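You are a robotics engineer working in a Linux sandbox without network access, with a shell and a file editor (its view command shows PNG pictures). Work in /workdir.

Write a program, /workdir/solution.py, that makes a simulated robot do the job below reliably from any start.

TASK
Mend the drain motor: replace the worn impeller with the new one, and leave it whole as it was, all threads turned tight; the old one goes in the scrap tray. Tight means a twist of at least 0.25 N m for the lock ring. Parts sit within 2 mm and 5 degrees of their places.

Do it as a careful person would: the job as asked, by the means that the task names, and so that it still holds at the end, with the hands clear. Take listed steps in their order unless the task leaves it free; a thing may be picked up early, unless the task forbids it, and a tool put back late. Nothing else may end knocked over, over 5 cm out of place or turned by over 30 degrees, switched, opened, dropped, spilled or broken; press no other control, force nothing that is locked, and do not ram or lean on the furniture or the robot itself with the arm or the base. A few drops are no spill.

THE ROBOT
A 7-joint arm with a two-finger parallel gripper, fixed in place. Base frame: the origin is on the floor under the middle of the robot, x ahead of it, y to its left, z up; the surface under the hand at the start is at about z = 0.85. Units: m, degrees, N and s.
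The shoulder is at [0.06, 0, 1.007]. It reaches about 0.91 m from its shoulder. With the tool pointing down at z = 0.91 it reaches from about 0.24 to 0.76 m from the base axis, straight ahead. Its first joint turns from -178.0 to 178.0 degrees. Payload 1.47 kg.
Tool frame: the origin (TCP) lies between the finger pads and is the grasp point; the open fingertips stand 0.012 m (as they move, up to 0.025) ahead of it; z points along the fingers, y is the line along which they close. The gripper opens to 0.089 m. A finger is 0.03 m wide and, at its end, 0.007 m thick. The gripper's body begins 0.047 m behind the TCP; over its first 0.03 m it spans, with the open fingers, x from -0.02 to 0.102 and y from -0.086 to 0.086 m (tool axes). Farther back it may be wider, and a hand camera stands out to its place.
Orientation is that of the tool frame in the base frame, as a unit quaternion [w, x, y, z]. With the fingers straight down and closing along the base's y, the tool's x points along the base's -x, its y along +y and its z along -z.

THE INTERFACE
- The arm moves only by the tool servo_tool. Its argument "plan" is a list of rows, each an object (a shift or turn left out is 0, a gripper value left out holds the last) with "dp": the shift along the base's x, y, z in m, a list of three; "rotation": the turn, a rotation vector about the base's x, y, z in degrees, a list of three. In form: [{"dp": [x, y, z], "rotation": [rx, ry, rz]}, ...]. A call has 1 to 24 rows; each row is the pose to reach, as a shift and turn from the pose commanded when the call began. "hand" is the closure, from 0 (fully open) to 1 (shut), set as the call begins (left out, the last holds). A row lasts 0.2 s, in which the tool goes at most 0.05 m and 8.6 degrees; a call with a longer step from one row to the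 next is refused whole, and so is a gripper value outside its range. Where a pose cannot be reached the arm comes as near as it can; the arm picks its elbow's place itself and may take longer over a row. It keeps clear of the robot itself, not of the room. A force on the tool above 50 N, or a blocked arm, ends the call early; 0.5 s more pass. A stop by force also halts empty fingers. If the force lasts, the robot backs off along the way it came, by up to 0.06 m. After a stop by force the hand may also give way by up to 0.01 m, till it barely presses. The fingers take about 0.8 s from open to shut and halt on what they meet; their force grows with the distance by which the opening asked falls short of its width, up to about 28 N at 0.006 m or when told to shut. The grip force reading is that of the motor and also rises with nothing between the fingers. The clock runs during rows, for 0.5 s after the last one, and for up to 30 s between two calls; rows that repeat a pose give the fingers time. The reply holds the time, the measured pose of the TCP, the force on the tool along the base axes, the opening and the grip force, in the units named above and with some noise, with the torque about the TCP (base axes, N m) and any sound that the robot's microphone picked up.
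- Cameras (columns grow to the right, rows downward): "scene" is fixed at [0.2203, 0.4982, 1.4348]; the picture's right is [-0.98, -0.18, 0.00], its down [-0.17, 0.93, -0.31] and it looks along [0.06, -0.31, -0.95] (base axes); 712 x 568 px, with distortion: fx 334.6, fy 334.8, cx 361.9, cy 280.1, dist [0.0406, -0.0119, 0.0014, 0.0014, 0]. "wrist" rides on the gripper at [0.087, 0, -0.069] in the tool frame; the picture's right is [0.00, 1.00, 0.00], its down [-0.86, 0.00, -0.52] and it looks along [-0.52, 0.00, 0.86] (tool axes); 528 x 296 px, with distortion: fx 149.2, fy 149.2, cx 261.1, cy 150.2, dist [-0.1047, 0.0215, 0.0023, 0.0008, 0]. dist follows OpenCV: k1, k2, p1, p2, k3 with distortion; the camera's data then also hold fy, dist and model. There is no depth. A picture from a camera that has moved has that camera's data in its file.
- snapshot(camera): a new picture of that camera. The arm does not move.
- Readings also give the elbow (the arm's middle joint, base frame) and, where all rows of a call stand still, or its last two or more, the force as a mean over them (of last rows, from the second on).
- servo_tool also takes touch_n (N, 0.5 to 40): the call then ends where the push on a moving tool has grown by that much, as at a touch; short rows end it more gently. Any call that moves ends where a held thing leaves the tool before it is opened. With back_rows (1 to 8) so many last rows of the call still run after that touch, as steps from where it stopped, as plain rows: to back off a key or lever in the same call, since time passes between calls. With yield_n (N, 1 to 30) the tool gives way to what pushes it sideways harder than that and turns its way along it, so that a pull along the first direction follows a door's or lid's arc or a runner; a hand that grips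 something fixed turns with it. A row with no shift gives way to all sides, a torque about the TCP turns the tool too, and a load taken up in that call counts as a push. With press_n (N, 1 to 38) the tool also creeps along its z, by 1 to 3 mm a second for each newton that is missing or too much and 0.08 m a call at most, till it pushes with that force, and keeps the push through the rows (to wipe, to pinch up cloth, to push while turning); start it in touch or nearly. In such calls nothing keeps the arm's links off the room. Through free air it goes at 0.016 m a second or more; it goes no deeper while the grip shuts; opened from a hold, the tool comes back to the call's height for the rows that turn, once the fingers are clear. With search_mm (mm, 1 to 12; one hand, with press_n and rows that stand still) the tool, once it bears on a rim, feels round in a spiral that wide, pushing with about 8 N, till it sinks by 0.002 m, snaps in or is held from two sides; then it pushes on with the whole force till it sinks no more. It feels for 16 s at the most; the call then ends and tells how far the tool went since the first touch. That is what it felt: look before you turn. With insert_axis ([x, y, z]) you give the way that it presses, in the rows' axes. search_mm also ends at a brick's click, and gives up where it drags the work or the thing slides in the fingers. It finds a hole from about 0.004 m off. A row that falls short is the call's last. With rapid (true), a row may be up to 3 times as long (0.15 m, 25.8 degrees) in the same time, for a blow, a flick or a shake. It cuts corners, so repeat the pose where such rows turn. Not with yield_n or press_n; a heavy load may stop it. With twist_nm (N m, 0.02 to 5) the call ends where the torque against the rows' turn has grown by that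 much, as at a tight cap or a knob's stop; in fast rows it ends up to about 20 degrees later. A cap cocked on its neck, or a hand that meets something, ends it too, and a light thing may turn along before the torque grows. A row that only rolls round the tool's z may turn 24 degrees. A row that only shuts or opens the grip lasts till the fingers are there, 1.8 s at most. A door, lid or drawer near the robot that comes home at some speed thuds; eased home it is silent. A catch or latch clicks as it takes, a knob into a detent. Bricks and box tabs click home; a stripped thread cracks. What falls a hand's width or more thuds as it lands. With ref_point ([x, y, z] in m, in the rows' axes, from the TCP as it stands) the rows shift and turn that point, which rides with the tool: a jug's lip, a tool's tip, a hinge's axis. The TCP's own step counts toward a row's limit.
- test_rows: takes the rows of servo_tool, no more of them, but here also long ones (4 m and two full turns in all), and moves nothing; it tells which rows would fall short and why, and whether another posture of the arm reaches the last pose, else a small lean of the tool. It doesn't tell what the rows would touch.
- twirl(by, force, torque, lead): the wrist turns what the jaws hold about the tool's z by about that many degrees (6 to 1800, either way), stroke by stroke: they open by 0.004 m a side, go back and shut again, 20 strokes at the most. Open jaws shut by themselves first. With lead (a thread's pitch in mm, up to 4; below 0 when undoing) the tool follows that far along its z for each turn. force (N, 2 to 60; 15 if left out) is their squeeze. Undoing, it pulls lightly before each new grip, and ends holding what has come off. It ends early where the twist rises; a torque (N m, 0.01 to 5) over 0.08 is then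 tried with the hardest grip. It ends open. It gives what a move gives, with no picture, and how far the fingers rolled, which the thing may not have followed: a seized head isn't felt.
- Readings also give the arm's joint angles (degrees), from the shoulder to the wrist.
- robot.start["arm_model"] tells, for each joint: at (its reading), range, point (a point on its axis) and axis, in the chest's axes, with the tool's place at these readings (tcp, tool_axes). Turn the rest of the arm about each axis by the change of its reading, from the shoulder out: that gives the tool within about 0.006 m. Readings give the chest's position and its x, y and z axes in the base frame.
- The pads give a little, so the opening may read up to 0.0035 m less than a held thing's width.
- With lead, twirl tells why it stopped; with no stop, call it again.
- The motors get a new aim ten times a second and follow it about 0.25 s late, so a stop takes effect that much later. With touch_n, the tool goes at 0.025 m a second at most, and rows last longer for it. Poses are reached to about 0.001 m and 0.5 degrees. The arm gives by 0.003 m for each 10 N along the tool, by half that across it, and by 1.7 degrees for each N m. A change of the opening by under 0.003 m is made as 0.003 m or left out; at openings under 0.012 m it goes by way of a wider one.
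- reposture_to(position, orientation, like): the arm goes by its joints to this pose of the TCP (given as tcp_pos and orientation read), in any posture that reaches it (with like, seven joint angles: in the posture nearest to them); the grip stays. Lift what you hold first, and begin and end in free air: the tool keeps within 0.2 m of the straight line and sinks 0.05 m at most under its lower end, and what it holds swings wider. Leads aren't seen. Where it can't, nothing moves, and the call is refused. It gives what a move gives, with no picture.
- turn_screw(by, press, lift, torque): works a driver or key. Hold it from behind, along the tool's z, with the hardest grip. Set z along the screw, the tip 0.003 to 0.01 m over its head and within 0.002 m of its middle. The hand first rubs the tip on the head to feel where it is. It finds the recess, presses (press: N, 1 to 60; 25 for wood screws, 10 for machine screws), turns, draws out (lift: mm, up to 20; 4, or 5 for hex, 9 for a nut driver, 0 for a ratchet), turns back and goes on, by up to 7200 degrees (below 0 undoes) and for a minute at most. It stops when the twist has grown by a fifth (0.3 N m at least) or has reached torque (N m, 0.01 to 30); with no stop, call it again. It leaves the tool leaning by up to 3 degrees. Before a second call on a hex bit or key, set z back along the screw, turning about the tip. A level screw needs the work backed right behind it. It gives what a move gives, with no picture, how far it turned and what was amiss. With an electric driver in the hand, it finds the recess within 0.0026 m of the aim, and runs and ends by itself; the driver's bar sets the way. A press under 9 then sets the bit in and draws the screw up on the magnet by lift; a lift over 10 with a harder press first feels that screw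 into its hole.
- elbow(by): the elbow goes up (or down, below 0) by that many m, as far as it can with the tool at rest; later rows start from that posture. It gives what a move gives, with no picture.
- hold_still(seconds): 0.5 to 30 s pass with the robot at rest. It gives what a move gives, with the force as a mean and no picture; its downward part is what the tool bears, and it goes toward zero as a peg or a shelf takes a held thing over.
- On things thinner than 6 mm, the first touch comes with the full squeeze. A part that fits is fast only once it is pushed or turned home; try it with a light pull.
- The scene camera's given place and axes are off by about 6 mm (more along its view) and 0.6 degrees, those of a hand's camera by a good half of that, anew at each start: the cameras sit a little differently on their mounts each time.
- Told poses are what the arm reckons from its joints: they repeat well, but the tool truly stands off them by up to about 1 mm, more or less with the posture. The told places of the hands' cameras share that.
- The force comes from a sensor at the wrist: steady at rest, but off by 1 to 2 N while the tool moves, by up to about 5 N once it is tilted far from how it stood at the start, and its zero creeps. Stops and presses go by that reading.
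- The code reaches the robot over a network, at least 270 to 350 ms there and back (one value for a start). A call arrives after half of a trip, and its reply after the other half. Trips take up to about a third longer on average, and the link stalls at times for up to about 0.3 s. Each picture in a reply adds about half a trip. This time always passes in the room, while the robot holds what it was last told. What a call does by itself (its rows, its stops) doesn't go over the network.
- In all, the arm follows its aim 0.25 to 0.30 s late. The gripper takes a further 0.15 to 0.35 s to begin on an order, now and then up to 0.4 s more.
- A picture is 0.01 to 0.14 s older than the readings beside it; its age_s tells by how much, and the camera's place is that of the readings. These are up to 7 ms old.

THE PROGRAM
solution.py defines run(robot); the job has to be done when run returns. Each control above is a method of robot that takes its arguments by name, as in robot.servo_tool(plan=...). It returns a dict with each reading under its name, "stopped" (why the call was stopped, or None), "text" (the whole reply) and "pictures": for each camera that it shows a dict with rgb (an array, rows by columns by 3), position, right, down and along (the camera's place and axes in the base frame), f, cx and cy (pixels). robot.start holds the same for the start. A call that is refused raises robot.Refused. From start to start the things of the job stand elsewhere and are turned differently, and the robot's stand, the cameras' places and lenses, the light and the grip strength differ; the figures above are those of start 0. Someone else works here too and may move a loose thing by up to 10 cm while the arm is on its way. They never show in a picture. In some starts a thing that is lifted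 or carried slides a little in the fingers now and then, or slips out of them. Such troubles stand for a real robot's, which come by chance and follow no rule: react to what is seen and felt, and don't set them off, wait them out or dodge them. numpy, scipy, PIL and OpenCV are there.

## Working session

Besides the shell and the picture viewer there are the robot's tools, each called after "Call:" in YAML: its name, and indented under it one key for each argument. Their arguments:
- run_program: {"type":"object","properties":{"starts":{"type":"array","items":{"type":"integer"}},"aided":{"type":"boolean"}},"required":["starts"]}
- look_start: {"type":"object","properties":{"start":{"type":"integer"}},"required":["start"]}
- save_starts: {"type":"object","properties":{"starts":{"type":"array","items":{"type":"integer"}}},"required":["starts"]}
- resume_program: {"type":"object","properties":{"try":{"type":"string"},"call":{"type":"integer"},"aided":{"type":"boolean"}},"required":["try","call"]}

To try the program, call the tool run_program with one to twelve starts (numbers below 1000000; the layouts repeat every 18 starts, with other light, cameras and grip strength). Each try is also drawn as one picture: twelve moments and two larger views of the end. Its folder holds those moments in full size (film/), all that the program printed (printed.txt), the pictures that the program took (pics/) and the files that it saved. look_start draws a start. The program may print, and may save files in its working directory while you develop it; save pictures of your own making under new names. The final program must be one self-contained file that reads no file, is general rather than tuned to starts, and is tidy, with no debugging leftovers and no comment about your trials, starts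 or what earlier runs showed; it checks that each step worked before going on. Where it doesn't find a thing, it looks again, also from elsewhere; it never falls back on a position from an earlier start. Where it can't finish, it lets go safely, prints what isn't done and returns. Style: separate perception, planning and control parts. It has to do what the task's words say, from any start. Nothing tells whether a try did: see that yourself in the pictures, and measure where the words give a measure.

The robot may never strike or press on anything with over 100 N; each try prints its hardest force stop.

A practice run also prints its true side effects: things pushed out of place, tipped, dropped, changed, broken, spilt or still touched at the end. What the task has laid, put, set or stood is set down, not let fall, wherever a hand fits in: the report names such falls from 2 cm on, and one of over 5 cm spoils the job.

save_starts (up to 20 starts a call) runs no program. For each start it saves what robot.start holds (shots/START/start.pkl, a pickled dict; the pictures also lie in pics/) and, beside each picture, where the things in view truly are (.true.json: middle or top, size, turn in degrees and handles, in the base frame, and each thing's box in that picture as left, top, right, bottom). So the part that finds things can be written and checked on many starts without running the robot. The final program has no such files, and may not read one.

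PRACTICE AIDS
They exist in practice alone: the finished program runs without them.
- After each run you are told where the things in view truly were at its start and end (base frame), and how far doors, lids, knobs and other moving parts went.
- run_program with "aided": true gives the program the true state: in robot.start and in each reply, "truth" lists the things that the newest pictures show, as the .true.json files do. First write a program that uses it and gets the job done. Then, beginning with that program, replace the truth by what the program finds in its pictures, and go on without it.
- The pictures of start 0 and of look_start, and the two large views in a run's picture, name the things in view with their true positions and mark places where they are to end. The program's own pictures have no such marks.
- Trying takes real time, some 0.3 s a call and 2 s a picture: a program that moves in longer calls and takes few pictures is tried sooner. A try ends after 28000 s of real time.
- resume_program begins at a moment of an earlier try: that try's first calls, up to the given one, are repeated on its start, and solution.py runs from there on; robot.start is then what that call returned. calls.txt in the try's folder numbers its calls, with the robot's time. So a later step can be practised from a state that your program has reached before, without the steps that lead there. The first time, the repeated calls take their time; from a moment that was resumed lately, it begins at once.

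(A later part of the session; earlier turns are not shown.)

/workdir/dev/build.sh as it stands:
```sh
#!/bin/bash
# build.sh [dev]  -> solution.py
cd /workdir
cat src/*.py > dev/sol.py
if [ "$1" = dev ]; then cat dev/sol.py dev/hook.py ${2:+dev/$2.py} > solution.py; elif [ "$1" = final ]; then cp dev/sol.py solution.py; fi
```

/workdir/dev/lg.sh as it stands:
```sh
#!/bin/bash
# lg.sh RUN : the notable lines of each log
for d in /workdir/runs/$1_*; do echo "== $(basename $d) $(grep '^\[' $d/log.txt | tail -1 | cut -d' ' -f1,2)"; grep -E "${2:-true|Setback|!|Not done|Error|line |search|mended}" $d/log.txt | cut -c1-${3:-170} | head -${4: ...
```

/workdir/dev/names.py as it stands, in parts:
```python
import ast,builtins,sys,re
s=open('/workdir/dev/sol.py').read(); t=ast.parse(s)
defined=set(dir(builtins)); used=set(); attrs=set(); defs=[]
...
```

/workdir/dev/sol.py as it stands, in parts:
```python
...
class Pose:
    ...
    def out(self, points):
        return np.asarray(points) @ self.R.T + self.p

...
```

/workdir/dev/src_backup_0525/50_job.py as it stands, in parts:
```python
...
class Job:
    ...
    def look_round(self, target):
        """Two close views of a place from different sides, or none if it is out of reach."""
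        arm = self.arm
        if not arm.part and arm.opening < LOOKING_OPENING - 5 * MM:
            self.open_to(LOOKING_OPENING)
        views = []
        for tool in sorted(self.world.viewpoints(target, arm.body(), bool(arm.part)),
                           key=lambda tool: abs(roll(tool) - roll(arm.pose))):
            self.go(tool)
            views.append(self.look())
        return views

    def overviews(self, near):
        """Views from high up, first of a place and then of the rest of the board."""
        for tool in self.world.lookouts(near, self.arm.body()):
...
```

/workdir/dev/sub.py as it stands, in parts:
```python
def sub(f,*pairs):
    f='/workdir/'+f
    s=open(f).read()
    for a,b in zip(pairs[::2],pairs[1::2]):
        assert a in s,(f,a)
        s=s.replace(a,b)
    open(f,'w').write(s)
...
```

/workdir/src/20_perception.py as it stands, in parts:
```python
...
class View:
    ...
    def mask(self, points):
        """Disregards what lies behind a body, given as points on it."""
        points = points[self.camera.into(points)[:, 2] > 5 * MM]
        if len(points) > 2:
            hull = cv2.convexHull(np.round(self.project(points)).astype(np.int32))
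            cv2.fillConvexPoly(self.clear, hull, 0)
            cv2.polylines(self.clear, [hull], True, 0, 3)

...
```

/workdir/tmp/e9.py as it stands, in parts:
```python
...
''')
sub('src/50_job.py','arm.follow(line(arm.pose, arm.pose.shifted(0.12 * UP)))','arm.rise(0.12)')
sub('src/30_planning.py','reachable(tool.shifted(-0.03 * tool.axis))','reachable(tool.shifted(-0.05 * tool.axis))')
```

View /workdir/tmp/crop.png

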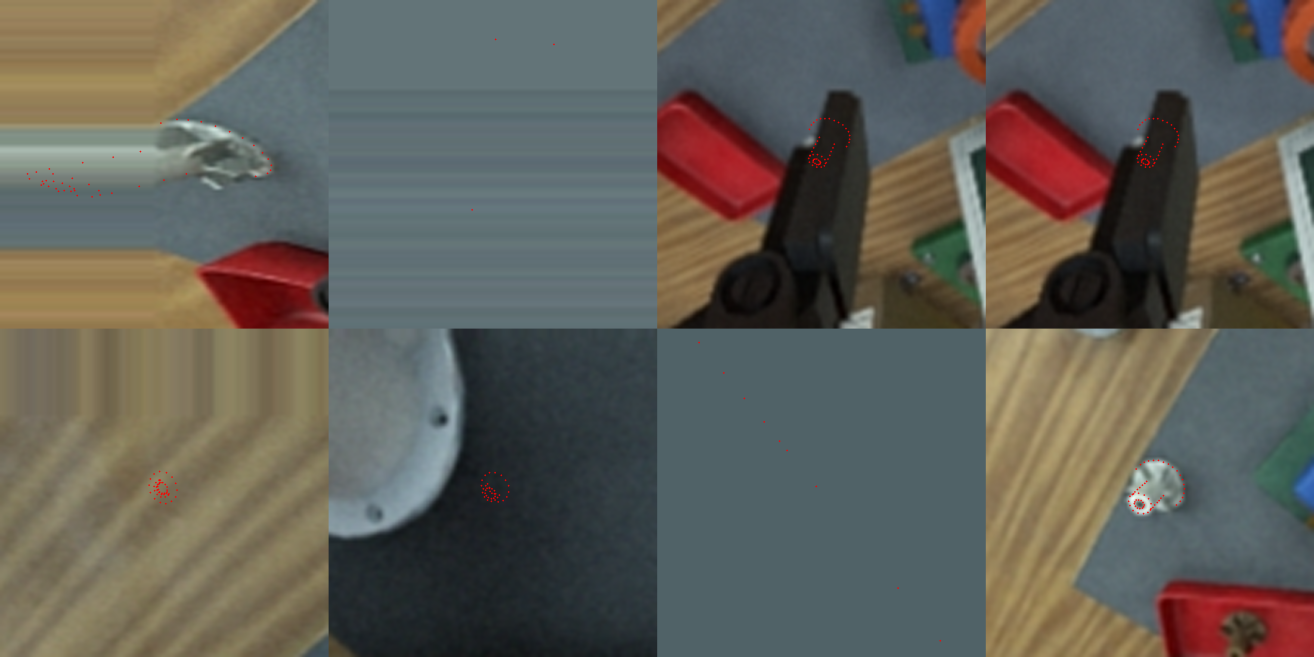

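```bash
cd /workdir && python - <<'E'
import sys; sys.path.insert(0,'/workdir/dev')
from sub import *
sub('src/50_job.py','''            return views
        pose = views and find_part''','''            return views
        for view, other in itertools.product(views, world.loose):
            view.mask(world.loose[other].out(other.shape.skin))
        pose = views and find_part''')
E
dev/build.sh dev drops; python dev/names.py; sed -n '/^def rocked/,/^def nudged/p;/^def find_part/,/^def has_slid/p' src/20_perception.py
```

```text
undefined set()
unused []
long []
def rocked(views, shape, pose):
    """The pose after a few swings about the shape's middle and small shifts, each the best."""
    middle = shape.bounds.middle
    shifts = np.array(list(itertools.product(np.arange(-3, 3.1, 1.5) * MM, repeat=3)))
    for angle in (12, 9, 5):
        poses = [pose @ Pose(middle - R @ middle, R) for R in attitudes((0, angle), step=60)]
        scores = np.array([sweep(views, shape, option, shifts) for option in poses])
        best, shift = np.unravel_index(scores.argmax(), scores.shape)
        pose = poses[best].shifted(shifts[shift])
    return pose


def nudged(pose, step):
def find_part(views, part, guess, floor):
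    """A part's pose from close pictures, at or near a guess and in any attitude, or None.
    More is asked of one that does not stand out, most where wood grain could pass for it."""
    def merit(entry):
        return entry[1] - 0.2 * (not borne(part, entry[0], floor))

    near = slid(views, part.shape, guess, square(8 * MM, 1.5 * MM))
    found = [measure(views, part, ranged(views, part.shape, near, views[0].camera.p))]
    if merit(found[0]) < 0.76 or level_gap(found[0][0].p, guess.p) > 0.006:
        turns = attitudes((0, 30, 58, 87, 112, 140, 180), step=24)
        options = [ranged(views, part.shape, option, view.camera.p) for view in views
                   for _, option in candidates(view, part, guess.p, 0.04, floor, turns)[:40]]
        options.sort(key=lambda option: -match(views, part.shape, option))
        found += [measure(views, part, option) for option in options[:20]]
        pose, middle = max(found, key=merit)[0], part.shape.bounds.middle
        upright = Pose(pose.out(middle) - middle)
        upended = pose @ Pose(2 * middle, turn([1, 0, 0], 180))
        found += [measure(views, part, upright), measure(views, part, upended)]
    pose, score = max(found, key=merit)[0].spun_like(guess), max(map(merit, found))
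    if score < (0.45 if all(stands_out(view, part, pose) for view in views)
                else 0.62 if part.colour == "brown" else 0.52):
        return None
    ground = floor(pose.p[None])[0]
    if pose.tilt < 7 and abs(pose.p[2] - ground) < 2.5 * MM:
        pose = fit(views, part.shape, pose.stood_at(ground), (5, 5, 0, 0, 0, 0))[0]
        if part is NEW:
            pose = pose.spun(vane_angle(views, pose))
    return pose


def has_slid(view, part, hold):
```

Call:
run_program:
  starts: [380,383,386,389,392,395]
  aided: true

```text
start 380: the program ran to its end; ended at 1040 s after 388 calls; force stops 0; side effects: none; picture: runs/033_start380/film.png
truly, at the start (base frame, m): drain motor body middle [0.28, 0.425, 0.901], turned -31.0 degrees; new impeller middle [0.303, 0.26, 0.872], turned -83.0 degrees; pump cover middle [0.28, 0.425, 0.952], turned -31.0 degrees; lock ring middle [0.28, 0.425, 0.935], turned -31.0 degrees; worn impeller middle [0.28, 0.425, 0.938], turned -31.0 degrees; scrap top [0.523, 0.284, 0.865], turned 174.0 degrees; drain motor board middle [0.35, 0.364, 0.855], turned -45.0 degrees; scrap tray middle [0.523, 0.284, 0.872], turned 174.0 degrees
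truly, at the end (base frame, m): drain motor body middle [0.28, 0.425, 0.901], turned -31.0 degrees; new impeller middle [0.28, 0.426, 0.938], turned -93.0 degrees; pump cover middle [0.28, 0.425, 0.952], turned -98.0 degrees; lock ring middle [0.28, 0.425, 0.935], turned 17.0 degrees; worn impeller middle [0.539, 0.259, 0.878], turned 94.0 degrees; scrap top [0.523, 0.285, 0.865], turned 174.0 degrees; drain motor board middle [0.35, 0.364, 0.855], turned -45.0 degrees; leaflet middle [0.365, 0.578, 0.997], turned -45.0 degrees; sealer arm middle [0.41, 0.657, 1.021], turned to -28.0 degrees (shut -28.0, open 0.0); scrap tray middle [0.523, 0.285, 0.872], turned 174.0 degrees; laundry brush middle [0.056, 0.594, 0.871], turned -35.0 degrees; button press lever middle [0.632, 0.419, 1.142], turned to -0.0 degrees (shut 0.0, open 45.0); press ram middle [0.615, 0.446, 0.998], slid to -0.0 (shut 0.0, open 0.052)
truly, parts that move: sealer arm turns from -28 (shut) to 0 (open) degrees: -28 at the start, -28 to -28 on the way, -28 at the end; button press lever turns from 0 (shut) to 45 (open) degrees: -0 at the start, -0 to -0 on the way, -0 at the end; press ram slides from 0 (shut) to 52 (open) mm: -0 at the start, -0 to -0 on the way, -0 at the end; ultrasonic timer turns from 0 (shut) to 270 (open) degrees: 0 at the start, 0 to 0 on the way, 0 at the end; till key 1 slides from 0 (shut) to 3 (open) mm: -0 at the start, -0 to -0 on the way, -0 at the end; print key slides from 0 (shut) to 3 (open) mm: -0 at the start, -0 to -0 on the way, -0 at the end; printer switch turns from 0 (shut) to 50 (open) degrees: -0 at the start, -0 to -0 on the way, -0 at the end
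The drain motor is mended.

start 383: the program ran to its end; ended at 1092 s after 396 calls; force stops 0; side effects: none; picture: runs/033_start383/film.png
truly, at the start (base frame, m): drain motor body middle [0.381, 0.421, 0.901], turned -35.0 degrees; new impeller middle [0.433, 0.296, 0.876], turned -89.0 degrees; pump cover middle [0.381, 0.421, 0.952], turned -35.0 degrees; lock ring middle [0.381, 0.421, 0.935], turned -35.0 degrees; worn impeller middle [0.381, 0.421, 0.938], turned -35.0 degrees; scrap top [0.505, 0.193, 0.865], turned -100.0 degrees; drain motor board middle [0.385, 0.4, 0.855], turned -45.0 degrees; leaflet middle [0.4, 0.613, 0.997], turned -45.0 degrees; laundry brush middle [0.092, 0.629, 0.871], turned -35.0 degrees
truly, at the end (base frame, m): drain motor body middle [0.381, 0.422, 0.901], turned -35.0 degrees; new impeller middle [0.381, 0.422, 0.938], turned -36.0 degrees; pump cover middle [0.381, 0.422, 0.952], turned 97.0 degrees; lock ring middle [0.381, 0.422, 0.935], turned 1.0 degrees; worn impeller middle [0.475, 0.209, 0.88], turned -52.0 degrees; scrap top [0.505, 0.193, 0.865], turned -100.0 degrees; drain motor board middle [0.385, 0.4, 0.855], turned -45.0 degrees; scrap tray middle [0.505, 0.193, 0.872], turned -100.0 degrees; leaflet middle [0.4, 0.613, 0.997], turned -45.0 degrees
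truly, parts that move: press ram slides from 0 (shut) to 52 (open) mm: -0 at the start, -0 to -0 on the way, -0 at the end; ultrasonic timer turns from 0 (shut) to 270 (open) degrees: 0 at the start, 0 to 0 on the way, 0 at the end; button press lever turns from 0 (shut) to 45 (open) degrees: -0 at the start, -0 to -0 on the way, -0 at the end; sealer arm turns from -28 (shut) to 0 (open) degrees: -28 at the start, -28 to -28 on the way, -28 at the end; print key slides from 0 (shut) to 3 (open) mm: -0 at the start, -0 to -0 on the way, -0 at the end; printer switch turns from 0 (shut) to 50 (open) degrees: -0 at the start, -0 to -0 on the way, -0 at the end; laundry scale tare button slides from 0 (shut) to 2 (open) mm: -0 at the start, -0 to -0 on the way, -0 at the end
The drain motor is mended.

start 386: the program ran to its end; ended at 1042 s after 388 calls; force stops 0; side effects: none; picture: runs/033_start386/film.png
truly, at the start (base frame, m): drain motor body middle [0.411, 0.403, 0.901], turned -50.0 degrees; new impeller middle [0.554, 0.355, 0.876], turned 15.0 degrees; pump cover middle [0.411, 0.403, 0.952], turned -50.0 degrees; lock ring middle [0.411, 0.403, 0.935], turned -50.0 degrees; scrap top [0.561, 0.253, 0.865], turned -46.0 degrees; drain motor board middle [0.401, 0.422, 0.855], turned -46.0 degrees; leaflet middle [0.436, 0.648, 0.997], turned -45.0 degrees; scrap tray middle [0.561, 0.253, 0.872], turned -46.0 degrees; button press lever middle [0.703, 0.489, 1.142], turned to -0.0 degrees (shut 0.0, open 45.0)
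truly, at the end (base frame, m): drain motor body middle [0.411, 0.403, 0.901], turned -50.0 degrees; pump cover middle [0.411, 0.404, 0.952], turned -48.0 degrees; lock ring middle [0.411, 0.403, 0.935], turned -39.0 degrees; worn impeller middle [0.558, 0.257, 0.88], turned 12.0 degrees; scrap top [0.561, 0.253, 0.865], turned -46.0 degrees; drain motor board middle [0.401, 0.422, 0.855], turned -46.0 degrees; scrap tray middle [0.561, 0.253, 0.872], turned -46.0 degrees; leaflet middle [0.436, 0.648, 0.997], turned -45.0 degrees; button press lever middle [0.703, 0.489, 1.142], turned to -0.0 degrees (shut 0.0, open 45.0)
truly, parts that move: button press lever turns from 0 (shut) to 45 (open) degrees: -0 at the start, -0 to -0 on the way, -0 at the end; press ram slides from 0 (shut) to 52 (open) mm: -0 at the start, -0 to -0 on the way, -0 at the end; ultrasonic timer turns from 0 (shut) to 270 (open) degrees: 0 at the start, 0 to 0 on the way, 0 at the end; laundry scale tare button slides from 0 (shut) to 2 (open) mm: -0 at the start, -0 to -0 on the way, -0 at the end
The drain motor is mended.

start 389: the program ran to its end; ended at 740 s after 286 calls; force stops 0; side effects: none; picture: runs/033_start389/film.png
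truly, at the start (base frame, m): drain motor body middle [0.406, 0.413, 0.901], turned -41.0 degrees; new impeller middle [0.537, 0.317, 0.876], turned 73.0 degrees; pump cover middle [0.406, 0.413, 0.952], turned -41.0 degrees; lock ring middle [0.406, 0.413, 0.935], turned -41.0 degrees; scrap top [0.489, 0.207, 0.865], turned 171.0 degrees; laundry brush middle [0.163, 0.559, 0.871], turned -35.0 degrees
truly, at the end (base frame, m): drain motor body middle [0.406, 0.413, 0.901], turned -41.0 degrees; pump cover middle [0.406, 0.413, 0.952], turned -85.0 degrees; lock ring middle [0.406, 0.413, 0.935], turned 5.0 degrees; worn impeller middle [0.492, 0.208, 0.88], turned -40.0 degrees; scrap top [0.489, 0.207, 0.865], turned 171.0 degrees; drain motor board middle [0.456, 0.329, 0.855], turned -45.0 degrees; scrap tray middle [0.489, 0.207, 0.872], turned 171.0 degrees; leaflet middle [0.471, 0.542, 0.997], turned -45.0 degrees; laundry brush middle [0.163, 0.559, 0.871], turned -35.0 degrees; sealer arm middle [0.516, 0.621, 1.021], turned to -28.0 degrees (shut -28.0, open 0.0); button press lever middle [0.738, 0.383, 1.142], turned to -0.0 degrees (shut 0.0, open 45.0)
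truly, parts that move: sealer arm turns from -28 (shut) to 0 (open) degrees: -28 at the start, -28 to -28 on the way, -28 at the end; button press lever turns from 0 (shut) to 45 (open) degrees: -0 at the start, -0 to -0 on the way, -0 at the end; press ram slides from 0 (shut) to 52 (open) mm: -0 at the start, -0 to -0 on the way, -0 at the end; printer switch turns from 0 (shut) to 50 (open) degrees: -0 at the start, -0 to -0 on the way, -0 at the end; ultrasonic timer turns from 0 (shut) to 270 (open) degrees: 0 at the start, 0 to 0 on the way, 0 at the end
The drain motor is mended.

start 392: the program ran to its end; ended at 961 s after 361 calls; force stops 0; side effects: none; picture: runs/033_start392/film.png
truly, at the start (base frame, m): drain motor body middle [0.323, 0.345, 0.901], turned -37.0 degrees; new impeller middle [0.471, 0.277, 0.876], turned -120.0 degrees; pump cover middle [0.323, 0.345, 0.952], turned -37.0 degrees; lock ring middle [0.323, 0.345, 0.935], turned -37.0 degrees; worn impeller middle [0.323, 0.345, 0.938], turned -37.0 degrees; scrap top [0.511, 0.188, 0.865], turned 133.0 degrees; button press lever middle [0.632, 0.419, 1.142], turned to -0.0 degrees (shut 0.0, open 45.0); scrap tray middle [0.511, 0.188, 0.872], turned 133.0 degrees; press ram middle [0.615, 0.446, 0.998], slid to -0.0 (shut 0.0, open 0.052); drain motor board middle [0.338, 0.355, 0.855], turned -46.0 degrees; leaflet middle [0.365, 0.578, 0.997], turned -45.0 degrees; sealer arm middle [0.41, 0.657, 1.021], turned to -28.0 degrees (shut -28.0, open 0.0); ultrasonic timer middle [0.758, 0.242, 0.896], turned to 0.0 degrees (shut 0.0, open 270.0)
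truly, at the end (base frame, m): drain motor body middle [0.323, 0.346, 0.901], turned -37.0 degrees; new impeller middle [0.323, 0.347, 0.938], turned -96.0 degrees; pump cover middle [0.323, 0.347, 0.952], turned -36.0 degrees; lock ring middle [0.323, 0.346, 0.935], turned -35.0 degrees; worn impeller middle [0.508, 0.19, 0.88], turned -27.0 degrees; scrap top [0.511, 0.188, 0.865], turned 133.0 degrees; drain motor board middle [0.338, 0.355, 0.855], turned -46.0 degrees; leaflet middle [0.365, 0.578, 0.997], turned -45.0 degrees; scrap tray middle [0.511, 0.188, 0.872], turned 133.0 degrees; button press lever middle [0.632, 0.419, 1.142], turned to -0.0 degrees (shut 0.0, open 45.0); press ram middle [0.615, 0.446, 0.998], slid to -0.0 (shut 0.0, open 0.052); sealer arm middle [0.41, 0.657, 1.021], turned to -28.0 degrees (shut -28.0, open 0.0)
truly, parts that move: button press lever turns from 0 (shut) to 45 (open) degrees: -0 at the start, -0 to -0 on the way, -0 at the end; press ram slides from 0 (shut) to 52 (open) mm: -0 at the start, -0 to -0 on the way, -0 at the end; sealer arm turns from -28 (shut) to 0 (open) degrees: -28 at the start, -28 to -28 on the way, -28 at the end; ultrasonic timer turns from 0 (shut) to 270 (open) degrees: 0 at the start, 0 to 0 on the way, 0 at the end; till key 1 slides from 0 (shut) to 3 (open) mm: -0 at the start, -0 to -0 on the way, -0 at the end; till key 2 slides from 0 (shut) to 3 (open) mm: -0 at the start, -0 to -0 on the way, -0 at the end
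The drain motor is mended.

start 395: the program ran to its end; ended at 650 s after 257 calls; force stops 0; side effects: none; picture: runs/033_start395/film.png
truly, at the start (base frame, m): drain motor body middle [0.369, 0.35, 0.901], turned -49.0 degrees; new impeller middle [0.455, 0.277, 0.876], turned 70.0 degrees; pump cover middle [0.369, 0.35, 0.952], turned -49.0 degrees; lock ring middle [0.369, 0.35, 0.935], turned -49.0 degrees; scrap top [0.487, 0.168, 0.865], turned 49.0 degrees; scrap tray middle [0.487, 0.168, 0.872], turned 49.0 degrees; drain motor board middle [0.35, 0.364, 0.855], turned -45.0 degrees; button press lever middle [0.632, 0.419, 1.142], turned to -0.0 degrees (shut 0.0, open 45.0); press ram middle [0.615, 0.446, 0.998], slid to -0.0 (shut 0.0, open 0.052); leaflet middle [0.365, 0.578, 0.997], turned -45.0 degrees; ultrasonic timer middle [0.758, 0.242, 0.896], turned to 0.0 degrees (shut 0.0, open 270.0); sealer arm middle [0.41, 0.657, 1.021], turned to -28.0 degrees (shut -28.0, open 0.0)
truly, at the end (base frame, m): drain motor body middle [0.369, 0.351, 0.901], turned -49.0 degrees; pump cover middle [0.369, 0.351, 0.952], turned -43.0 degrees; lock ring middle [0.369, 0.351, 0.935], turned -1.0 degrees; worn impeller middle [0.49, 0.169, 0.88], turned -42.0 degrees; scrap top [0.487, 0.168, 0.865], turned 49.0 degrees; drain motor board middle [0.35, 0.365, 0.855], turned -45.0 degrees; scrap tray middle [0.487, 0.168, 0.872], turned 49.0 degrees; leaflet middle [0.365, 0.578, 0.997], turned -45.0 degrees; button press lever middle [0.632, 0.419, 1.142], turned to -0.0 degrees (shut 0.0, open 45.0); press ram middle [0.615, 0.446, 0.998], slid to -0.0 (shut 0.0, open 0.052); sealer arm middle [0.41, 0.657, 1.021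], turned to -28.0 degrees (shut -28.0, open 0.0)
truly, parts that move: button press lever turns from 0 (shut) to 45 (open) degrees: -0 at the start, -0 to -0 on the way, -0 at the end; press ram slides from 0 (shut) to 52 (open) mm: -0 at the start, -0 to -0 on the way, -0 at the end; ultrasonic timer turns from 0 (shut) to 270 (open) degrees: 0 at the start, 0 to 0 on the way, 0 at the end; sealer arm turns from -28 (shut) to 0 (open) degrees: -28 at the start, -28 to -28 on the way, -28 at the end; till key 4 slides from 0 (shut) to 3 (open) mm: -0 at the start, -0 to -0 on the way, -0 at the end
The drain motor is mended.
```

```bash
cd /workdir && dev/lg.sh 033 'Setback|! [a-gi-z]|Not done|Error|line |search|push_out' 110 14; dev/build.sh final; mkdir -p dev/src_backup_0715 && cp src/*.py dev/src_backup_0715/; tail -5 solution.py; wc solution.py; grep -n 'truth\|pickle\|open(' solution.py
```

```text
== 033_start380 [1020s v81]
   ! drop worn impeller [ 0.21 -0.14  0.07]
Setback: the worn impeller slipped out of the fingers.
   ! drop new impeller [-0.01 -0.1   0.06]
Setback: the new impeller slipped out of the fingers.
   ! drop pump cover [-0.02 -0.04  0.11]
Setback: the pump cover slipped out of the fingers.
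== 033_start383 [1072s v82]
   ! drop pump cover [-0.07 -0.06  0.08]
Setback: the pump cover slipped out of the fingers.
   ! drop worn impeller [ 0.1  -0.22  0.07]
Setback: the worn impeller slipped out of the fingers.
   ! drop new impeller [ 0.04 -0.03  0.1 ]
Setback: the new impeller slipped out of the fingers.
Setback: the pump cover does not stand yet.
== 033_start386 [1023s v82]
   ! drop lock ring [-0.05  0.05  0.13]
Setback: the lock ring slipped out of the fingers.
   ! drop lock ring [-0.05  0.06  0.09]
Setback: the lock ring slipped out of the fingers.
   ! drop worn impeller [ 0.12 -0.13  0.07]
Setback: the worn impeller slipped out of the fingers.
Setback: the lock ring does not stand yet.
== 033_start389 [721s v54]
   ! drop pump cover [-0.04 -0.07  0.09]
Setback: the pump cover slipped out of the fingers.
== 033_start392 [942s v78]
   ! drop worn impeller [ 0.06 -0.05  0.09]
Setback: the worn impeller slipped out of the fingers.
   ! drop worn impeller [ 0.1  -0.1   0.06]
Setback: the worn impeller slipped out of the fingers.
   ! drop worn impeller [ 0.15 -0.14  0.07]
Setback: the worn impeller slipped out of the fingers.
== 033_start395 [629s v47]
        print("The drain motor is mended.")


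def run(robot):
    Job(robot).run()
 1842  9952 85183 solution.py
```

Call:
run_program:
  starts: [400,401,402,403,404,405,406,407,408,409,410,411]

```text
start 400: the program ran to its end; ended at 669 s after 260 calls; force stops 0; side effects: none; picture: runs/034_start400/film.png
truly, at the start (base frame, m): drain motor body middle [0.4, 0.369, 0.901], turned -53.0 degrees; new impeller middle [0.512, 0.133, 0.876], turned -90.0 degrees; pump cover middle [0.4, 0.369, 0.952], turned -53.0 degrees; lock ring middle [0.4, 0.369, 0.935], turned -53.0 degrees; scrap top [0.613, 0.258, 0.865], turned -39.0 degrees; leaflet middle [0.471, 0.542, 0.997], turned -45.0 degrees; drain motor board middle [0.444, 0.326, 0.855], turned -43.0 degrees; sealer arm middle [0.516, 0.621, 1.021], turned to -28.0 degrees (shut -28.0, open 0.0); laundry brush middle [0.163, 0.559, 0.871], turned -35.0 degrees
truly, at the end (base frame, m): drain motor body middle [0.401, 0.369, 0.901], turned -53.0 degrees; pump cover middle [0.401, 0.37, 0.952], turned -52.0 degrees; lock ring middle [0.401, 0.369, 0.935], turned -11.0 degrees; worn impeller middle [0.601, 0.239, 0.88], turned -50.0 degrees; scrap top [0.613, 0.258, 0.865], turned -39.0 degrees; drain motor board middle [0.444, 0.326, 0.855], turned -43.0 degrees; leaflet middle [0.471, 0.542, 0.997], turned -45.0 degrees; scrap tray middle [0.613, 0.258, 0.872], turned -39.0 degrees; laundry brush middle [0.163, 0.559, 0.871], turned -35.0 degrees; sealer arm middle [0.516, 0.621, 1.021], turned to -28.0 degrees (shut -28.0, open 0.0); button press lever middle [0.738, 0.383, 1.142], turned to -0.0 degrees (shut 0.0, open 45.0); press ram middle [0.721, 0.41, 0.998], slid to -0.0 (shut 0.0, open 0.052)
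truly, parts that move: sealer arm turns from -28 (shut) to 0 (open) degrees: -28 at the start, -28 to -28 on the way, -28 at the end; button press lever turns from 0 (shut) to 45 (open) degrees: -0 at the start, -0 to -0 on the way, -0 at the end; press ram slides from 0 (shut) to 52 (open) mm: -0 at the start, -0 to -0 on the way, -0 at the end; ultrasonic timer turns from 0 (shut) to 270 (open) degrees: 0 at the start, 0 to 0 on the way, 0 at the end; printer switch turns from 0 (shut) to 50 (open) degrees: -0 at the start, -0 to -0 on the way, -0 at the end; laundry scale tare button slides from 0 (shut) to 2 (open) mm: -0 at the start, -0 to -0 on the way, -0 at the end
The drain motor is mended.

start 401: the program ran to its end; ended at 616 s after 254 calls; force stops 0; side effects: none; picture: runs/034_start401/film.png
truly, at the start (base frame, m): drain motor body middle [0.381, 0.421, 0.901], turned -35.0 degrees; new impeller middle [0.433, 0.296, 0.876], turned -89.0 degrees; pump cover middle [0.381, 0.421, 0.952], turned -35.0 degrees; lock ring middle [0.381, 0.421, 0.935], turned -35.0 degrees; worn impeller middle [0.381, 0.421, 0.938], turned -35.0 degrees; scrap top [0.505, 0.193, 0.865], turned -100.0 degrees; laundry brush middle [0.092, 0.629, 0.871], turned -35.0 degrees
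truly, at the end (base frame, m): drain motor body middle [0.381, 0.421, 0.901], turned -35.0 degrees; new impeller middle [0.381, 0.421, 0.938], turned -94.0 degrees; pump cover middle [0.38, 0.421, 0.952], turned -36.0 degrees; lock ring middle [0.381, 0.421, 0.935], turned 19.0 degrees; worn impeller middle [0.506, 0.194, 0.88], turned -41.0 degrees; scrap top [0.505, 0.193, 0.865], turned -100.0 degrees; drain motor board middle [0.385, 0.4, 0.855], turned -45.0 degrees; scrap tray middle [0.505, 0.193, 0.872], turned -100.0 degrees; leaflet middle [0.4, 0.613, 0.997], turned -45.0 degrees; press ram middle [0.65, 0.481, 0.998], slid to -0.0 (shut 0.0, open 0.052)
truly, parts that move: press ram slides from 0 (shut) to 52 (open) mm: -0 at the start, -0 to -0 on the way, -0 at the end; ultrasonic timer turns from 0 (shut) to 270 (open) degrees: 0 at the start, 0 to 0 on the way, 0 at the end; laundry scale tare button slides from 0 (shut) to 2 (open) mm: -0 at the start, -0 to -0 on the way, -0 at the end; button press lever turns from 0 (shut) to 45 (open) degrees: -0 at the start, -0 to -0 on the way, -0 at the end
The drain motor is mended.

start 402: the program ran to its end; ended at 635 s after 253 calls; force stops 0; side effects: none; picture: runs/034_start402/film.png
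truly, at the start (base frame, m): drain motor body middle [0.381, 0.378, 0.901], turned -66.0 degrees; new impeller middle [0.472, 0.286, 0.876], turned 59.0 degrees; pump cover middle [0.381, 0.378, 0.952], turned -66.0 degrees; lock ring middle [0.381, 0.378, 0.935], turned -66.0 degrees; worn impeller middle [0.381, 0.378, 0.938], turned -66.0 degrees; scrap top [0.534, 0.23, 0.865], turned -47.0 degrees; drain motor board middle [0.374, 0.398, 0.855], turned -47.0 degrees; laundry brush middle [0.127, 0.665, 0.871], turned -35.0 degrees
truly, at the end (base frame, m): drain motor body middle [0.381, 0.379, 0.901], turned -66.0 degrees; new impeller middle [0.381, 0.379, 0.938], turned 54.0 degrees; pump cover middle [0.381, 0.38, 0.952], turned -66.0 degrees; lock ring middle [0.381, 0.379, 0.935], turned -9.0 degrees; worn impeller middle [0.531, 0.233, 0.88], turned -72.0 degrees; scrap top [0.534, 0.23, 0.865], turned -47.0 degrees; drain motor board middle [0.374, 0.399, 0.855], turned -47.0 degrees; scrap tray middle [0.534, 0.23, 0.872], turned -47.0 degrees; leaflet middle [0.436, 0.648, 0.997], turned -45.0 degrees; button press lever middle [0.703, 0.489, 1.142], turned to -0.0 degrees (shut 0.0, open 45.0)
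truly, parts that move: press ram slides from 0 (shut) to 52 (open) mm: -0 at the start, -0 to -0 on the way, -0 at the end; ultrasonic timer turns from 0 (shut) to 270 (open) degrees: 0 at the start, 0 to 0 on the way, 0 at the end; button press lever turns from 0 (shut) to 45 (open) degrees: -0 at the start, -0 to -0 on the way, -0 at the end
The drain motor is mended.

start 403: the program ran to its end; ended at 1126 s after 440 calls; force stops 0; side effects: none; picture: runs/034_start403/film.png
truly, at the start (base frame, m): drain motor body middle [0.319, 0.45, 0.901], turned -35.0 degrees; new impeller middle [0.367, 0.27, 0.876], turned -3.0 degrees; pump cover middle [0.319, 0.45, 0.952], turned -35.0 degrees; lock ring middle [0.319, 0.45, 0.935], turned -35.0 degrees; worn impeller middle [0.319, 0.45, 0.938], turned -35.0 degrees; scrap top [0.48, 0.217, 0.865], turned 144.0 degrees; laundry brush middle [0.092, 0.629, 0.871], turned -35.0 degrees
truly, at the end (base frame, m): drain motor body middle [0.319, 0.45, 0.901], turned -35.0 degrees; new impeller middle [0.319, 0.45, 0.938], turned 26.0 degrees; pump cover middle [0.319, 0.45, 0.952], turned -53.0 degrees; lock ring middle [0.319, 0.45, 0.935], turned 12.0 degrees; worn impeller middle [0.482, 0.215, 0.88], turned -32.0 degrees; scrap top [0.48, 0.217, 0.865], turned 144.0 degrees; drain motor board middle [0.358, 0.386, 0.855], turned -46.0 degrees; leaflet middle [0.4, 0.613, 0.997], turned -45.0 degrees; scrap tray middle [0.48, 0.217, 0.872], turned 144.0 degrees; laundry brush middle [0.092, 0.629, 0.871], turned -35.0 degrees; press ram middle [0.65, 0.481, 0.998], slid to -0.0 (shut 0.0, open 0.052)
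truly, parts that move: press ram slides from 0 (shut) to 52 (open) mm: -0 at the start, -0 to -0 on the way, -0 at the end; ultrasonic timer turns from 0 (shut) to 270 (open) degrees: 0 at the start, 0 to 0 on the way, 0 at the end; printer switch turns from 0 (shut) to 50 (open) degrees: -0 at the start, -0 to -0 on the way, -0 at the end; laundry scale tare button slides from 0 (shut) to 2 (open) mm: -0 at the start, -0 to -0 on the way, -0 at the end; button press lever turns from 0 (shut) to 45 (open) degrees: -0 at the start, -0 to -0 on the way, -0 at the end
Setback: the pump cover slipped out of the fingers.
Setback: the motor does not stay in place.
Setback: the pump cover has slid in the fingers.
Setback: the pump cover has slid in the fingers.
Setback: the pump cover has slid in the fingers.
The drain motor is mended.

start 404: the program ran to its end; ended at 666 s after 260 calls; force stops 0; side effects: none; picture: runs/034_start404/film.png
truly, at the start (base frame, m): drain motor body middle [0.411, 0.403, 0.901], turned -50.0 degrees; new impeller middle [0.554, 0.355, 0.876], turned 15.0 degrees; pump cover middle [0.411, 0.403, 0.952], turned -50.0 degrees; lock ring middle [0.411, 0.403, 0.935], turned -50.0 degrees; scrap top [0.561, 0.254, 0.865], turned -46.0 degrees; scrap tray middle [0.561, 0.254, 0.872], turned -46.0 degrees
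truly, at the end (base frame, m): drain motor body middle [0.411, 0.403, 0.901], turned -50.0 degrees; pump cover middle [0.411, 0.403, 0.952], turned -50.0 degrees; lock ring middle [0.411, 0.403, 0.935], turned -2.0 degrees; worn impeller middle [0.558, 0.257, 0.88], turned -50.0 degrees; scrap top [0.561, 0.254, 0.865], turned -46.0 degrees; drain motor board middle [0.401, 0.422, 0.855], turned -46.0 degrees; scrap tray middle [0.561, 0.254, 0.872], turned -46.0 degrees; leaflet middle [0.436, 0.648, 0.997], turned -45.0 degrees; button press lever middle [0.703, 0.489, 1.142], turned to -0.0 degrees (shut 0.0, open 45.0)
truly, parts that move: button press lever turns from 0 (shut) to 45 (open) degrees: -0 at the start, -0 to -0 on the way, -0 at the end; press ram slides from 0 (shut) to 52 (open) mm: -0 at the start, -0 to -0 on the way, -0 at the end; ultrasonic timer turns from 0 (shut) to 270 (open) degrees: 0 at the start, 0 to 0 on the way, 0 at the end
The drain motor is mended.

start 405: the program ran to its end; ended at 635 s after 256 calls; force stops 0; side effects: none; picture: runs/034_start405/film.png
truly, at the start (base frame, m): drain motor body middle [0.324, 0.372, 0.901], turned -59.0 degrees; new impeller middle [0.289, 0.496, 0.876], turned -131.0 degrees; pump cover middle [0.324, 0.372, 0.952], turned -59.0 degrees; lock ring middle [0.324, 0.372, 0.935], turned -59.0 degrees; worn impeller middle [0.324, 0.372, 0.938], turned -59.0 degrees; scrap top [0.479, 0.236, 0.865], turned -45.0 degrees; button press lever middle [0.597, 0.454, 1.142], turned to -0.0 degrees (shut 0.0, open 45.0); scrap tray middle [0.479, 0.236, 0.872], turned -45.0 degrees; press ram middle [0.58, 0.481, 0.998], slid to -0.0 (shut 0.0, open 0.052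); drain motor board middle [0.315, 0.4, 0.855], turned -45.0 degrees; leaflet middle [0.33, 0.613, 0.997], turned -45.0 degrees; ultrasonic timer middle [0.723, 0.278, 0.896], turned to 0.0 degrees (shut 0.0, open 270.0); button blank middle [0.629, 0.021, 0.859], turned -45.0 degrees; belt buckle middle [0.668, 0.046, 0.857], turned -45.0 degrees
truly, at the end (base frame, m): drain motor body middle [0.324, 0.372, 0.901], turned -60.0 degrees; new impeller middle [0.324, 0.372, 0.938], turned -119.0 degrees; pump cover middle [0.324, 0.373, 0.952], turned -60.0 degrees; lock ring middle [0.324, 0.372, 0.935], turned -8.0 degrees; worn impeller middle [0.478, 0.24, 0.88], turned -60.0 degrees; scrap top [0.479, 0.236, 0.865], turned -45.0 degrees; drain motor board middle [0.315, 0.4, 0.855], turned -45.0 degrees; scrap tray middle [0.479, 0.236, 0.872], turned -45.0 degrees; leaflet middle [0.33, 0.613, 0.997], turned -45.0 degrees; button press lever middle [0.597, 0.454, 1.142], turned to -0.0 degrees (shut 0.0, open 45.0); press ram middle [0.58, 0.481, 0.998], slid to -0.0 (shut 0.0, open 0.052)
truly, parts that move: button press lever turns from 0 (shut) to 45 (open) degrees: -0 at the start, -0 to -0 on the way, -0 at the end; press ram slides from 0 (shut) to 52 (open) mm: -0 at the start, -0 to -0 on the way, -0 at the end; ultrasonic timer turns from 0 (shut) to 270 (open) degrees: 0 at the start, 0 to 0 on the way, 0 at the end; till key 2 slides from 0 (shut) to 3 (open) mm: -0 at the start, -0 to -0 on the way, -0 at the end; till key 3 slides from 0 (shut) to 3 (open) mm: -0 at the start, -0 to -0 on the way, -0 at the end; till key 6 slides from 0 (shut) to 3 (open) mm: -0 at the start, -0 to -0 on the way, -0 at the end
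The drain motor is mended.

start 406: the program ran to its end; ended at 665 s after 257 calls; force stops 0; side effects: none; picture: runs/034_start406/film.png
truly, at the start (base frame, m): drain motor body middle [0.306, 0.512, 0.901], turned -48.0 degrees; new impeller middle [0.373, 0.338, 0.876], turned -41.0 degrees; pump cover middle [0.306, 0.512, 0.952], turned -48.0 degrees; lock ring middle [0.306, 0.512, 0.935], turned -48.0 degrees; worn impeller middle [0.306, 0.512, 0.938], turned -48.0 degrees; scrap top [0.536, 0.303, 0.865], turned -46.0 degrees; drain motor board middle [0.374, 0.468, 0.855], turned -46.0 degrees; leaflet middle [0.401, 0.683, 0.997], turned -45.0 degrees; laundry brush middle [0.092, 0.7, 0.871], turned -35.0 degrees; sealer arm middle [0.445, 0.763, 1.021], turned to -28.0 degrees (shut -28.0, open 0.0)
truly, at the end (base frame, m): drain motor body middle [0.306, 0.512, 0.901], turned -48.0 degrees; new impeller middle [0.306, 0.512, 0.938], turned -41.0 degrees; pump cover middle [0.306, 0.512, 0.952], turned -48.0 degrees; lock ring middle [0.306, 0.512, 0.935], turned 4.0 degrees; worn impeller middle [0.536, 0.302, 0.88], turned -49.0 degrees; scrap top [0.536, 0.303, 0.865], turned -46.0 degrees; drain motor board middle [0.374, 0.468, 0.855], turned -46.0 degrees; scrap tray middle [0.536, 0.303, 0.872], turned -46.0 degrees; leaflet middle [0.401, 0.683, 0.997], turned -45.0 degrees
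truly, parts that move: sealer arm turns from -28 (shut) to 0 (open) degrees: -28 at the start, -28 to -28 on the way, -28 at the end; press ram slides from 0 (shut) to 52 (open) mm: -0 at the start, -0 to -0 on the way, -0 at the end; button press lever turns from 0 (shut) to 45 (open) degrees: -0 at the start, -0 to -0 on the way, -0 at the end; ultrasonic timer turns from 0 (shut) to 270 (open) degrees: 0 at the start, 0 to 0 on the way, 0 at the end
The drain motor is mended.

start 407: the program ran to its end; ended at 646 s after 253 calls; force stops 0; side effects: none; picture: runs/034_start407/film.png
truly, at the start (base frame, m): drain motor body middle [0.405, 0.413, 0.901], turned -41.0 degrees; new impeller middle [0.537, 0.318, 0.876], turned 73.0 degrees; pump cover middle [0.405, 0.413, 0.952], turned -41.0 degrees; lock ring middle [0.405, 0.413, 0.935], turned -41.0 degrees; worn impeller middle [0.405, 0.413, 0.938], turned -41.0 degrees; scrap top [0.489, 0.207, 0.865], turned 171.0 degrees; scrap tray middle [0.489, 0.207, 0.872], turned 171.0 degrees; drain motor board middle [0.456, 0.329, 0.855], turned -45.0 degrees
truly, at the end (base frame, m): drain motor body middle [0.406, 0.413, 0.901], turned -41.0 degrees; new impeller middle [0.406, 0.413, 0.938], turned 78.0 degrees; pump cover middle [0.406, 0.414, 0.952], turned -43.0 degrees; lock ring middle [0.406, 0.413, 0.935], turned 5.0 degrees; worn impeller middle [0.492, 0.21, 0.88], turned -44.0 degrees; scrap top [0.489, 0.208, 0.865], turned 171.0 degrees; drain motor board middle [0.456, 0.329, 0.855], turned -45.0 degrees; scrap tray middle [0.489, 0.208, 0.872], turned 171.0 degrees; leaflet middle [0.471, 0.542, 0.997], turned -45.0 degrees; laundry brush middle [0.162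, 0.559, 0.871], turned -35.0 degrees; sealer arm middle [0.516, 0.621, 1.021], turned to -28.0 degrees (shut -28.0, open 0.0); sealer heat dial middle [0.552, 0.538, 0.886], turned to 0.0 degrees (shut 0.0, open 240.0); button press lever middle [0.738, 0.383, 1.142], turned to -0.0 degrees (shut 0.0, open 45.0)
truly, parts that move: sealer arm turns from -28 (shut) to 0 (open) degrees: -28 at the start, -28 to -28 on the way, -28 at the end; sealer heat dial turns from 0 (shut) to 240 (open) degrees: 0 at the start, 0 to 0 on the way, 0 at the end; button press lever turns from 0 (shut) to 45 (open) degrees: -0 at the start, -0 to -0 on the way, -0 at the end; press ram slides from 0 (shut) to 52 (open) mm: -0 at the start, -0 to -0 on the way, -0 at the end; printer switch turns from 0 (shut) to 50 (open) degrees: -0 at the start, -0 to -0 on the way, -0 at the end; ultrasonic timer turns from 0 (shut) to 270 (open) degrees: 0 at the start, 0 to 0 on the way, 0 at the end
The drain motor is mended.

start 408: the program ran to its end; ended at 660 s after 259 calls; force stops 0; side effects: none; picture: runs/034_start408/film.png
truly, at the start (base frame, m): drain motor body middle [0.505, 0.315, 0.901], turned -50.0 degrees; new impeller middle [0.514, 0.166, 0.876], turned 19.0 degrees; pump cover middle [0.505, 0.315, 0.952], turned -50.0 degrees; lock ring middle [0.505, 0.315, 0.935], turned -50.0 degrees; scrap top [0.634, 0.197, 0.865], turned 169.0 degrees; drain motor board middle [0.456, 0.329, 0.855], turned -45.0 degrees; scrap tray middle [0.634, 0.197, 0.872], turned 169.0 degrees
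truly, at the end (base frame, m): drain motor body middle [0.504, 0.316, 0.901], turned -50.0 degrees; pump cover middle [0.504, 0.316, 0.952], turned -51.0 degrees; lock ring middle [0.504, 0.316, 0.935], turned 2.0 degrees; worn impeller middle [0.636, 0.197, 0.88], turned -40.0 degrees; scrap top [0.634, 0.197, 0.865], turned 169.0 degrees; drain motor board middle [0.456, 0.329, 0.855], turned -45.0 degrees; leaflet middle [0.471, 0.542, 0.997], turned -45.0 degrees; scrap tray middle [0.634, 0.197, 0.872], turned 169.0 degrees; button press lever middle [0.738, 0.383, 1.142], turned to -0.0 degrees (shut 0.0, open 45.0); press ram middle [0.721, 0.41, 0.998], slid to -0.0 (shut 0.0, open 0.052)
truly, parts that move: button press lever turns from 0 (shut) to 45 (open) degrees: -0 at the start, -0 to -0 on the way, -0 at the end; press ram slides from 0 (shut) to 52 (open) mm: -0 at the start, -0 to -0 on the way, -0 at the end; ultrasonic timer turns from 0 (shut) to 270 (open) degrees: 0 at the start, 0 to 0 on the way, 0 at the end; sealer arm turns from -28 (shut) to 0 (open) degrees: -28 at the start, -28 to -28 on the way, -28 at the end; sealer heat dial turns from 0 (shut) to 240 (open) degrees: 0 at the start, 0 to 0 on the way, 0 at the end
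The drain motor is mended.

start 409: the program ran to its end; ended at 647 s after 260 calls; force stops 0; side effects: none; picture: runs/034_start409/film.png
truly, at the start (base frame, m): drain motor body middle [0.457, 0.458, 0.901], turned -67.0 degrees; new impeller middle [0.633, 0.357, 0.876], turned 107.0 degrees; pump cover middle [0.457, 0.458, 0.952], turned -67.0 degrees; lock ring middle [0.457, 0.458, 0.935], turned -67.0 degrees; scrap top [0.65, 0.267, 0.865], turned -45.0 degrees
truly, at the end (base frame, m): drain motor body middle [0.457, 0.459, 0.901], turned -67.0 degrees; pump cover middle [0.457, 0.458, 0.952], turned -68.0 degrees; lock ring middle [0.457, 0.459, 0.935], turned -16.0 degrees; worn impeller middle [0.651, 0.265, 0.88], turned -70.0 degrees; scrap top [0.65, 0.267, 0.865], turned -45.0 degrees; drain motor board middle [0.487, 0.433, 0.855], turned -45.0 degrees; scrap tray middle [0.65, 0.267, 0.872], turned -45.0 degrees; leaflet middle [0.507, 0.648, 0.997], turned -45.0 degrees
truly, parts that move: sealer arm turns from -28 (shut) to 0 (open) degrees: -28 at the start, -28 to -28 on the way, -28 at the end; press ram slides from 0 (shut) to 52 (open) mm: -0 at the start, -0 to -0 on the way, -0 at the end; button press lever turns from 0 (shut) to 45 (open) degrees: -0 at the start, -0 to -0 on the way, -0 at the end; ultrasonic timer turns from 0 (shut) to 270 (open) degrees: 0 at the start, 0 to 0 on the way, 0 at the end
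The drain motor is mended.

start 410: the program ran to its end; ended at 629 s after 252 calls; force stops 0; side effects: none; picture: runs/034_start410/film.png
truly, at the start (base frame, m): drain motor body middle [0.323, 0.345, 0.901], turned -37.0 degrees; new impeller middle [0.471, 0.277, 0.876], turned -120.0 degrees; pump cover middle [0.323, 0.345, 0.952], turned -37.0 degrees; lock ring middle [0.323, 0.345, 0.935], turned -37.0 degrees; worn impeller middle [0.323, 0.345, 0.938], turned -37.0 degrees; scrap top [0.511, 0.188, 0.865], turned 133.0 degrees; button press lever middle [0.632, 0.418, 1.142], turned to -0.0 degrees (shut 0.0, open 45.0); press ram middle [0.615, 0.445, 0.998], slid to -0.0 (shut 0.0, open 0.052); scrap tray middle [0.511, 0.188, 0.872], turned 133.0 degrees; drain motor board middle [0.338, 0.354, 0.855], turned -46.0 degrees; leaflet middle [0.365, 0.577, 0.997], turned -45.0 degrees
truly, at the end (base frame, m): drain motor body middle [0.323, 0.345, 0.901], turned -37.0 degrees; new impeller middle [0.324, 0.345, 0.938], turned -157.0 degrees; pump cover middle [0.324, 0.345, 0.952], turned -40.0 degrees; lock ring middle [0.323, 0.345, 0.935], turned 16.0 degrees; worn impeller middle [0.513, 0.186, 0.88], turned -41.0 degrees; scrap top [0.512, 0.188, 0.865], turned 133.0 degrees; drain motor board middle [0.338, 0.354, 0.855], turned -46.0 degrees; leaflet middle [0.365, 0.577, 0.997], turned -45.0 degrees; scrap tray middle [0.512, 0.188, 0.872], turned 133.0 degrees; button press lever middle [0.632, 0.418, 1.142], turned to -0.0 degrees (shut 0.0, open 45.0); press ram middle [0.615, 0.445, 0.998], slid to -0.0 (shut 0.0, open 0.052)
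truly, parts that move: button press lever turns from 0 (shut) to 45 (open) degrees: -0 at the start, -0 to -0 on the way, -0 at the end; press ram slides from 0 (shut) to 52 (open) mm: -0 at the start, -0 to -0 on the way, -0 at the end; ultrasonic timer turns from 0 (shut) to 270 (open) degrees: 0 at the start, 0 to 0 on the way, 0 at the end; till key 8 slides from 0 (shut) to 3 (open) mm: -0 at the start, -0 to -0 on the way, -0 at the end; till key 7 slides from 0 (shut) to 3 (open) mm: -0 at the start, -0 to -0 on the way, -0 at the end
The drain motor is mended.

start 411: the program ran to its end; ended at 725 s after 285 calls; force stops 0; side effects: none; picture: runs/034_start411/film.png
truly, at the start (base frame, m): drain motor body middle [0.468, 0.459, 0.901], turned -37.0 degrees; new impeller middle [0.423, 0.35, 0.871], turned -35.0 degrees; pump cover middle [0.468, 0.459, 0.952], turned -37.0 degrees; lock ring middle [0.468, 0.459, 0.935], turned -37.0 degrees; scrap top [0.655, 0.271, 0.865], turned -45.0 degrees
truly, at the end (base frame, m): drain motor body middle [0.468, 0.46, 0.901], turned -37.0 degrees; pump cover middle [0.468, 0.46, 0.952], turned -40.0 degrees; lock ring middle [0.468, 0.46, 0.935], turned 22.0 degrees; worn impeller middle [0.657, 0.269, 0.88], turned -40.0 degrees; scrap top [0.655, 0.271, 0.865], turned -45.0 degrees; drain motor board middle [0.491, 0.435, 0.855], turned -45.0 degrees; scrap tray middle [0.655, 0.271, 0.872], turned -45.0 degrees; leaflet middle [0.506, 0.648, 0.997], turned -45.0 degrees
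truly, parts that move: press ram slides from 0 (shut) to 52 (open) mm: -0 at the start, -0 to -0 on the way, -0 at the end; button press lever turns from 0 (shut) to 45 (open) degrees: -0 at the start, -0 to -0 on the way, -0 at the end; ultrasonic timer turns from 0 (shut) to 270 (open) degrees: 0 at the start, 0 to 0 on the way, 0 at the end
Setback: the pump cover has slid in the fingers.
The drain motor is mended.
```

```bash
cd /workdir && cp solution.py dev/final_0705.py && cat dev/replay.py; ls runs/034_start403 runs/034_start403/pics | head -20; ls runs/034_start403/pics/*.png | wc -l; grep -n snapshot runs/034_start403/calls.txt | sed -n 30,90p | cut -c1-60 | tr '\n' ';'
```

```text
import sys, json, glob, cv2, numpy as np
sys.path.insert(0, '/workdir/dev')
from sol import *
np.set_printoptions(precision=3, suppress=True, linewidth=170)
def load(run, n, cam, opening=0.08):
    f = f'/workdir/runs/{run}/pics/{n:03d}_wrist'
    p = json.load(open(f + '.json')); p['rgb'] = cv2.imread(f + '.png')[..., ::-1].copy()
    axes = np.c_[p['right'], p['down'], p['along']]
    u, _, vt = np.linalg.svd(axes); axes = u @ vt
    p['right'], p['down'], p['along'] = axes.T
    R = axes @ cam.nominal.R.T
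    return cam.view(p, np.array(p['position']) - R @ CAMERA_PLACE, opening)
def numbers(run): return [int(f[-13:-10]) for f in sorted(glob.glob(f'/workdir/runs/{run}/pics/*_wrist.png'))]
def setup(run, xy):
    cam = WristCamera(); ns = numbers(run)
    views = [load(run, n, cam, 0.089) for n in ns[1:7]]
    board = find_board(views, np.array([xy[0], xy[1], 0.861]))
    parts = [WORN, COVER, RING]
    motor = find_motor(views[:1], board, parts)
    for _ in range(2): motor = cam.calibrate(views, head_shape(parts), motor)
    board = find_board(views, board.p)
    w = World(board, settle_motor(views, turned_motor(views, motor), parts))
    return cam, w
def draw(view, shape, pose, z=5, half=45):
    c = view.project(pose.out(shape.bounds.middle)).astype(int)
    im = cv2.copyMakeBorder(view.rgb.astype(np.uint8), half, half, half, half, 0)[c[1]:c[1] + 2 * half, c[0]:c[0] + 2 * half]
    im = cv2.resize(im, None, fx=z, fy=z, interpolation=cv2.INTER_CUBIC)[..., ::-1].copy()
    pts, _ = view.outline(shape, pose)
    for p in (view.project(pose.out(pts)) - c + half + 0.5) * z: cv2.circle(im, tuple(p.astype(int)), 1, (0, 255, 0), -1)
    return im
runs/034_start403:
calls.txt
film
film.png
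pics
printed.txt
solution.py

runs/034_start403/pics:
000_scene.json
000_scene.png
000_wrist.json
000_wrist.png
002_wrist.json
002_wrist.png
005_wrist.json
005_wrist.png
007_wrist.json
007_wrist.png
010_wrist.json
98
127:127 341.8 s snapshot;133:133 357.1 s snapshot;141:141 372.1 s snapshot;143:143 376.7 s snapshot;145:145 387.9 s snapshot;147:147 392.5 s snapshot;151:151 408.1 s snapshot;157:157 420.5 s snapshot;166:166 436.9 s snapshot;168:168 441.4 s snapshot;170:170 445.6 s snapshot;172:172 450.3 s snapshot;177:177 477.0 s snapshot;183:183 488.2 s snapshot;186:186 498.0 s snapshot;195:195 518.8 s snapshot;197:197 523.4 s snapshot;201:201 544.6 s snapshot;208:208 560.2 s snapshot;210:210 565.4 s snapshot;212:212 570.0 s snapshot;215:215 578.5 s snapshot;217:217 583.8 s snapshot;219:219 588.4 s snapshot;222:222 596.9 s snapshot;224:224 602.0 s snapshot;226:226 606.6 s snapshot;228:228 609.2 s snapshot;236:236 628.4 s snapshot;240:240 637.8 s snapshot;242:242 642.4 s snapshot;246:246 650.1 s snapshot;253:253 665.9 s snapshot;255:255 668.3 s snapshot;264:264 690.4 s snapshot;268:268 699.2 s snapshot;270:270 703.8 s snapshot;274:274 711.3 s snapshot;281:281 727.0 s snapshot;283:283 729.5 s snapshot;292:292 752.5 s snapshot;296:296 761.6 s snapshot;298:298 766.2 s snapshot;302:302 773.9 s snapshot;309:309 789.8 s snapshot;311:311 792.2 s snapshot;320:320 814.8 s snapshot;324:324 823.9 s snapshot;326:326 828.4 s snapshot;330:330 836.0 s snapshot;337:337 851.9 s snapshot;339:339 857.1 s snapshot;341:341 861.6 s snapshot;344:344 870.2 s snapshot;346:346 875.3 s snapshot;348:348 879.9 s snapshot;351:351 888.4 s snapshot;360:360 907.5 s snapshot;362:362 912.0 s snapshot;364:364 916.5 s snapshot;366:366 921.0 s snapshot;
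```

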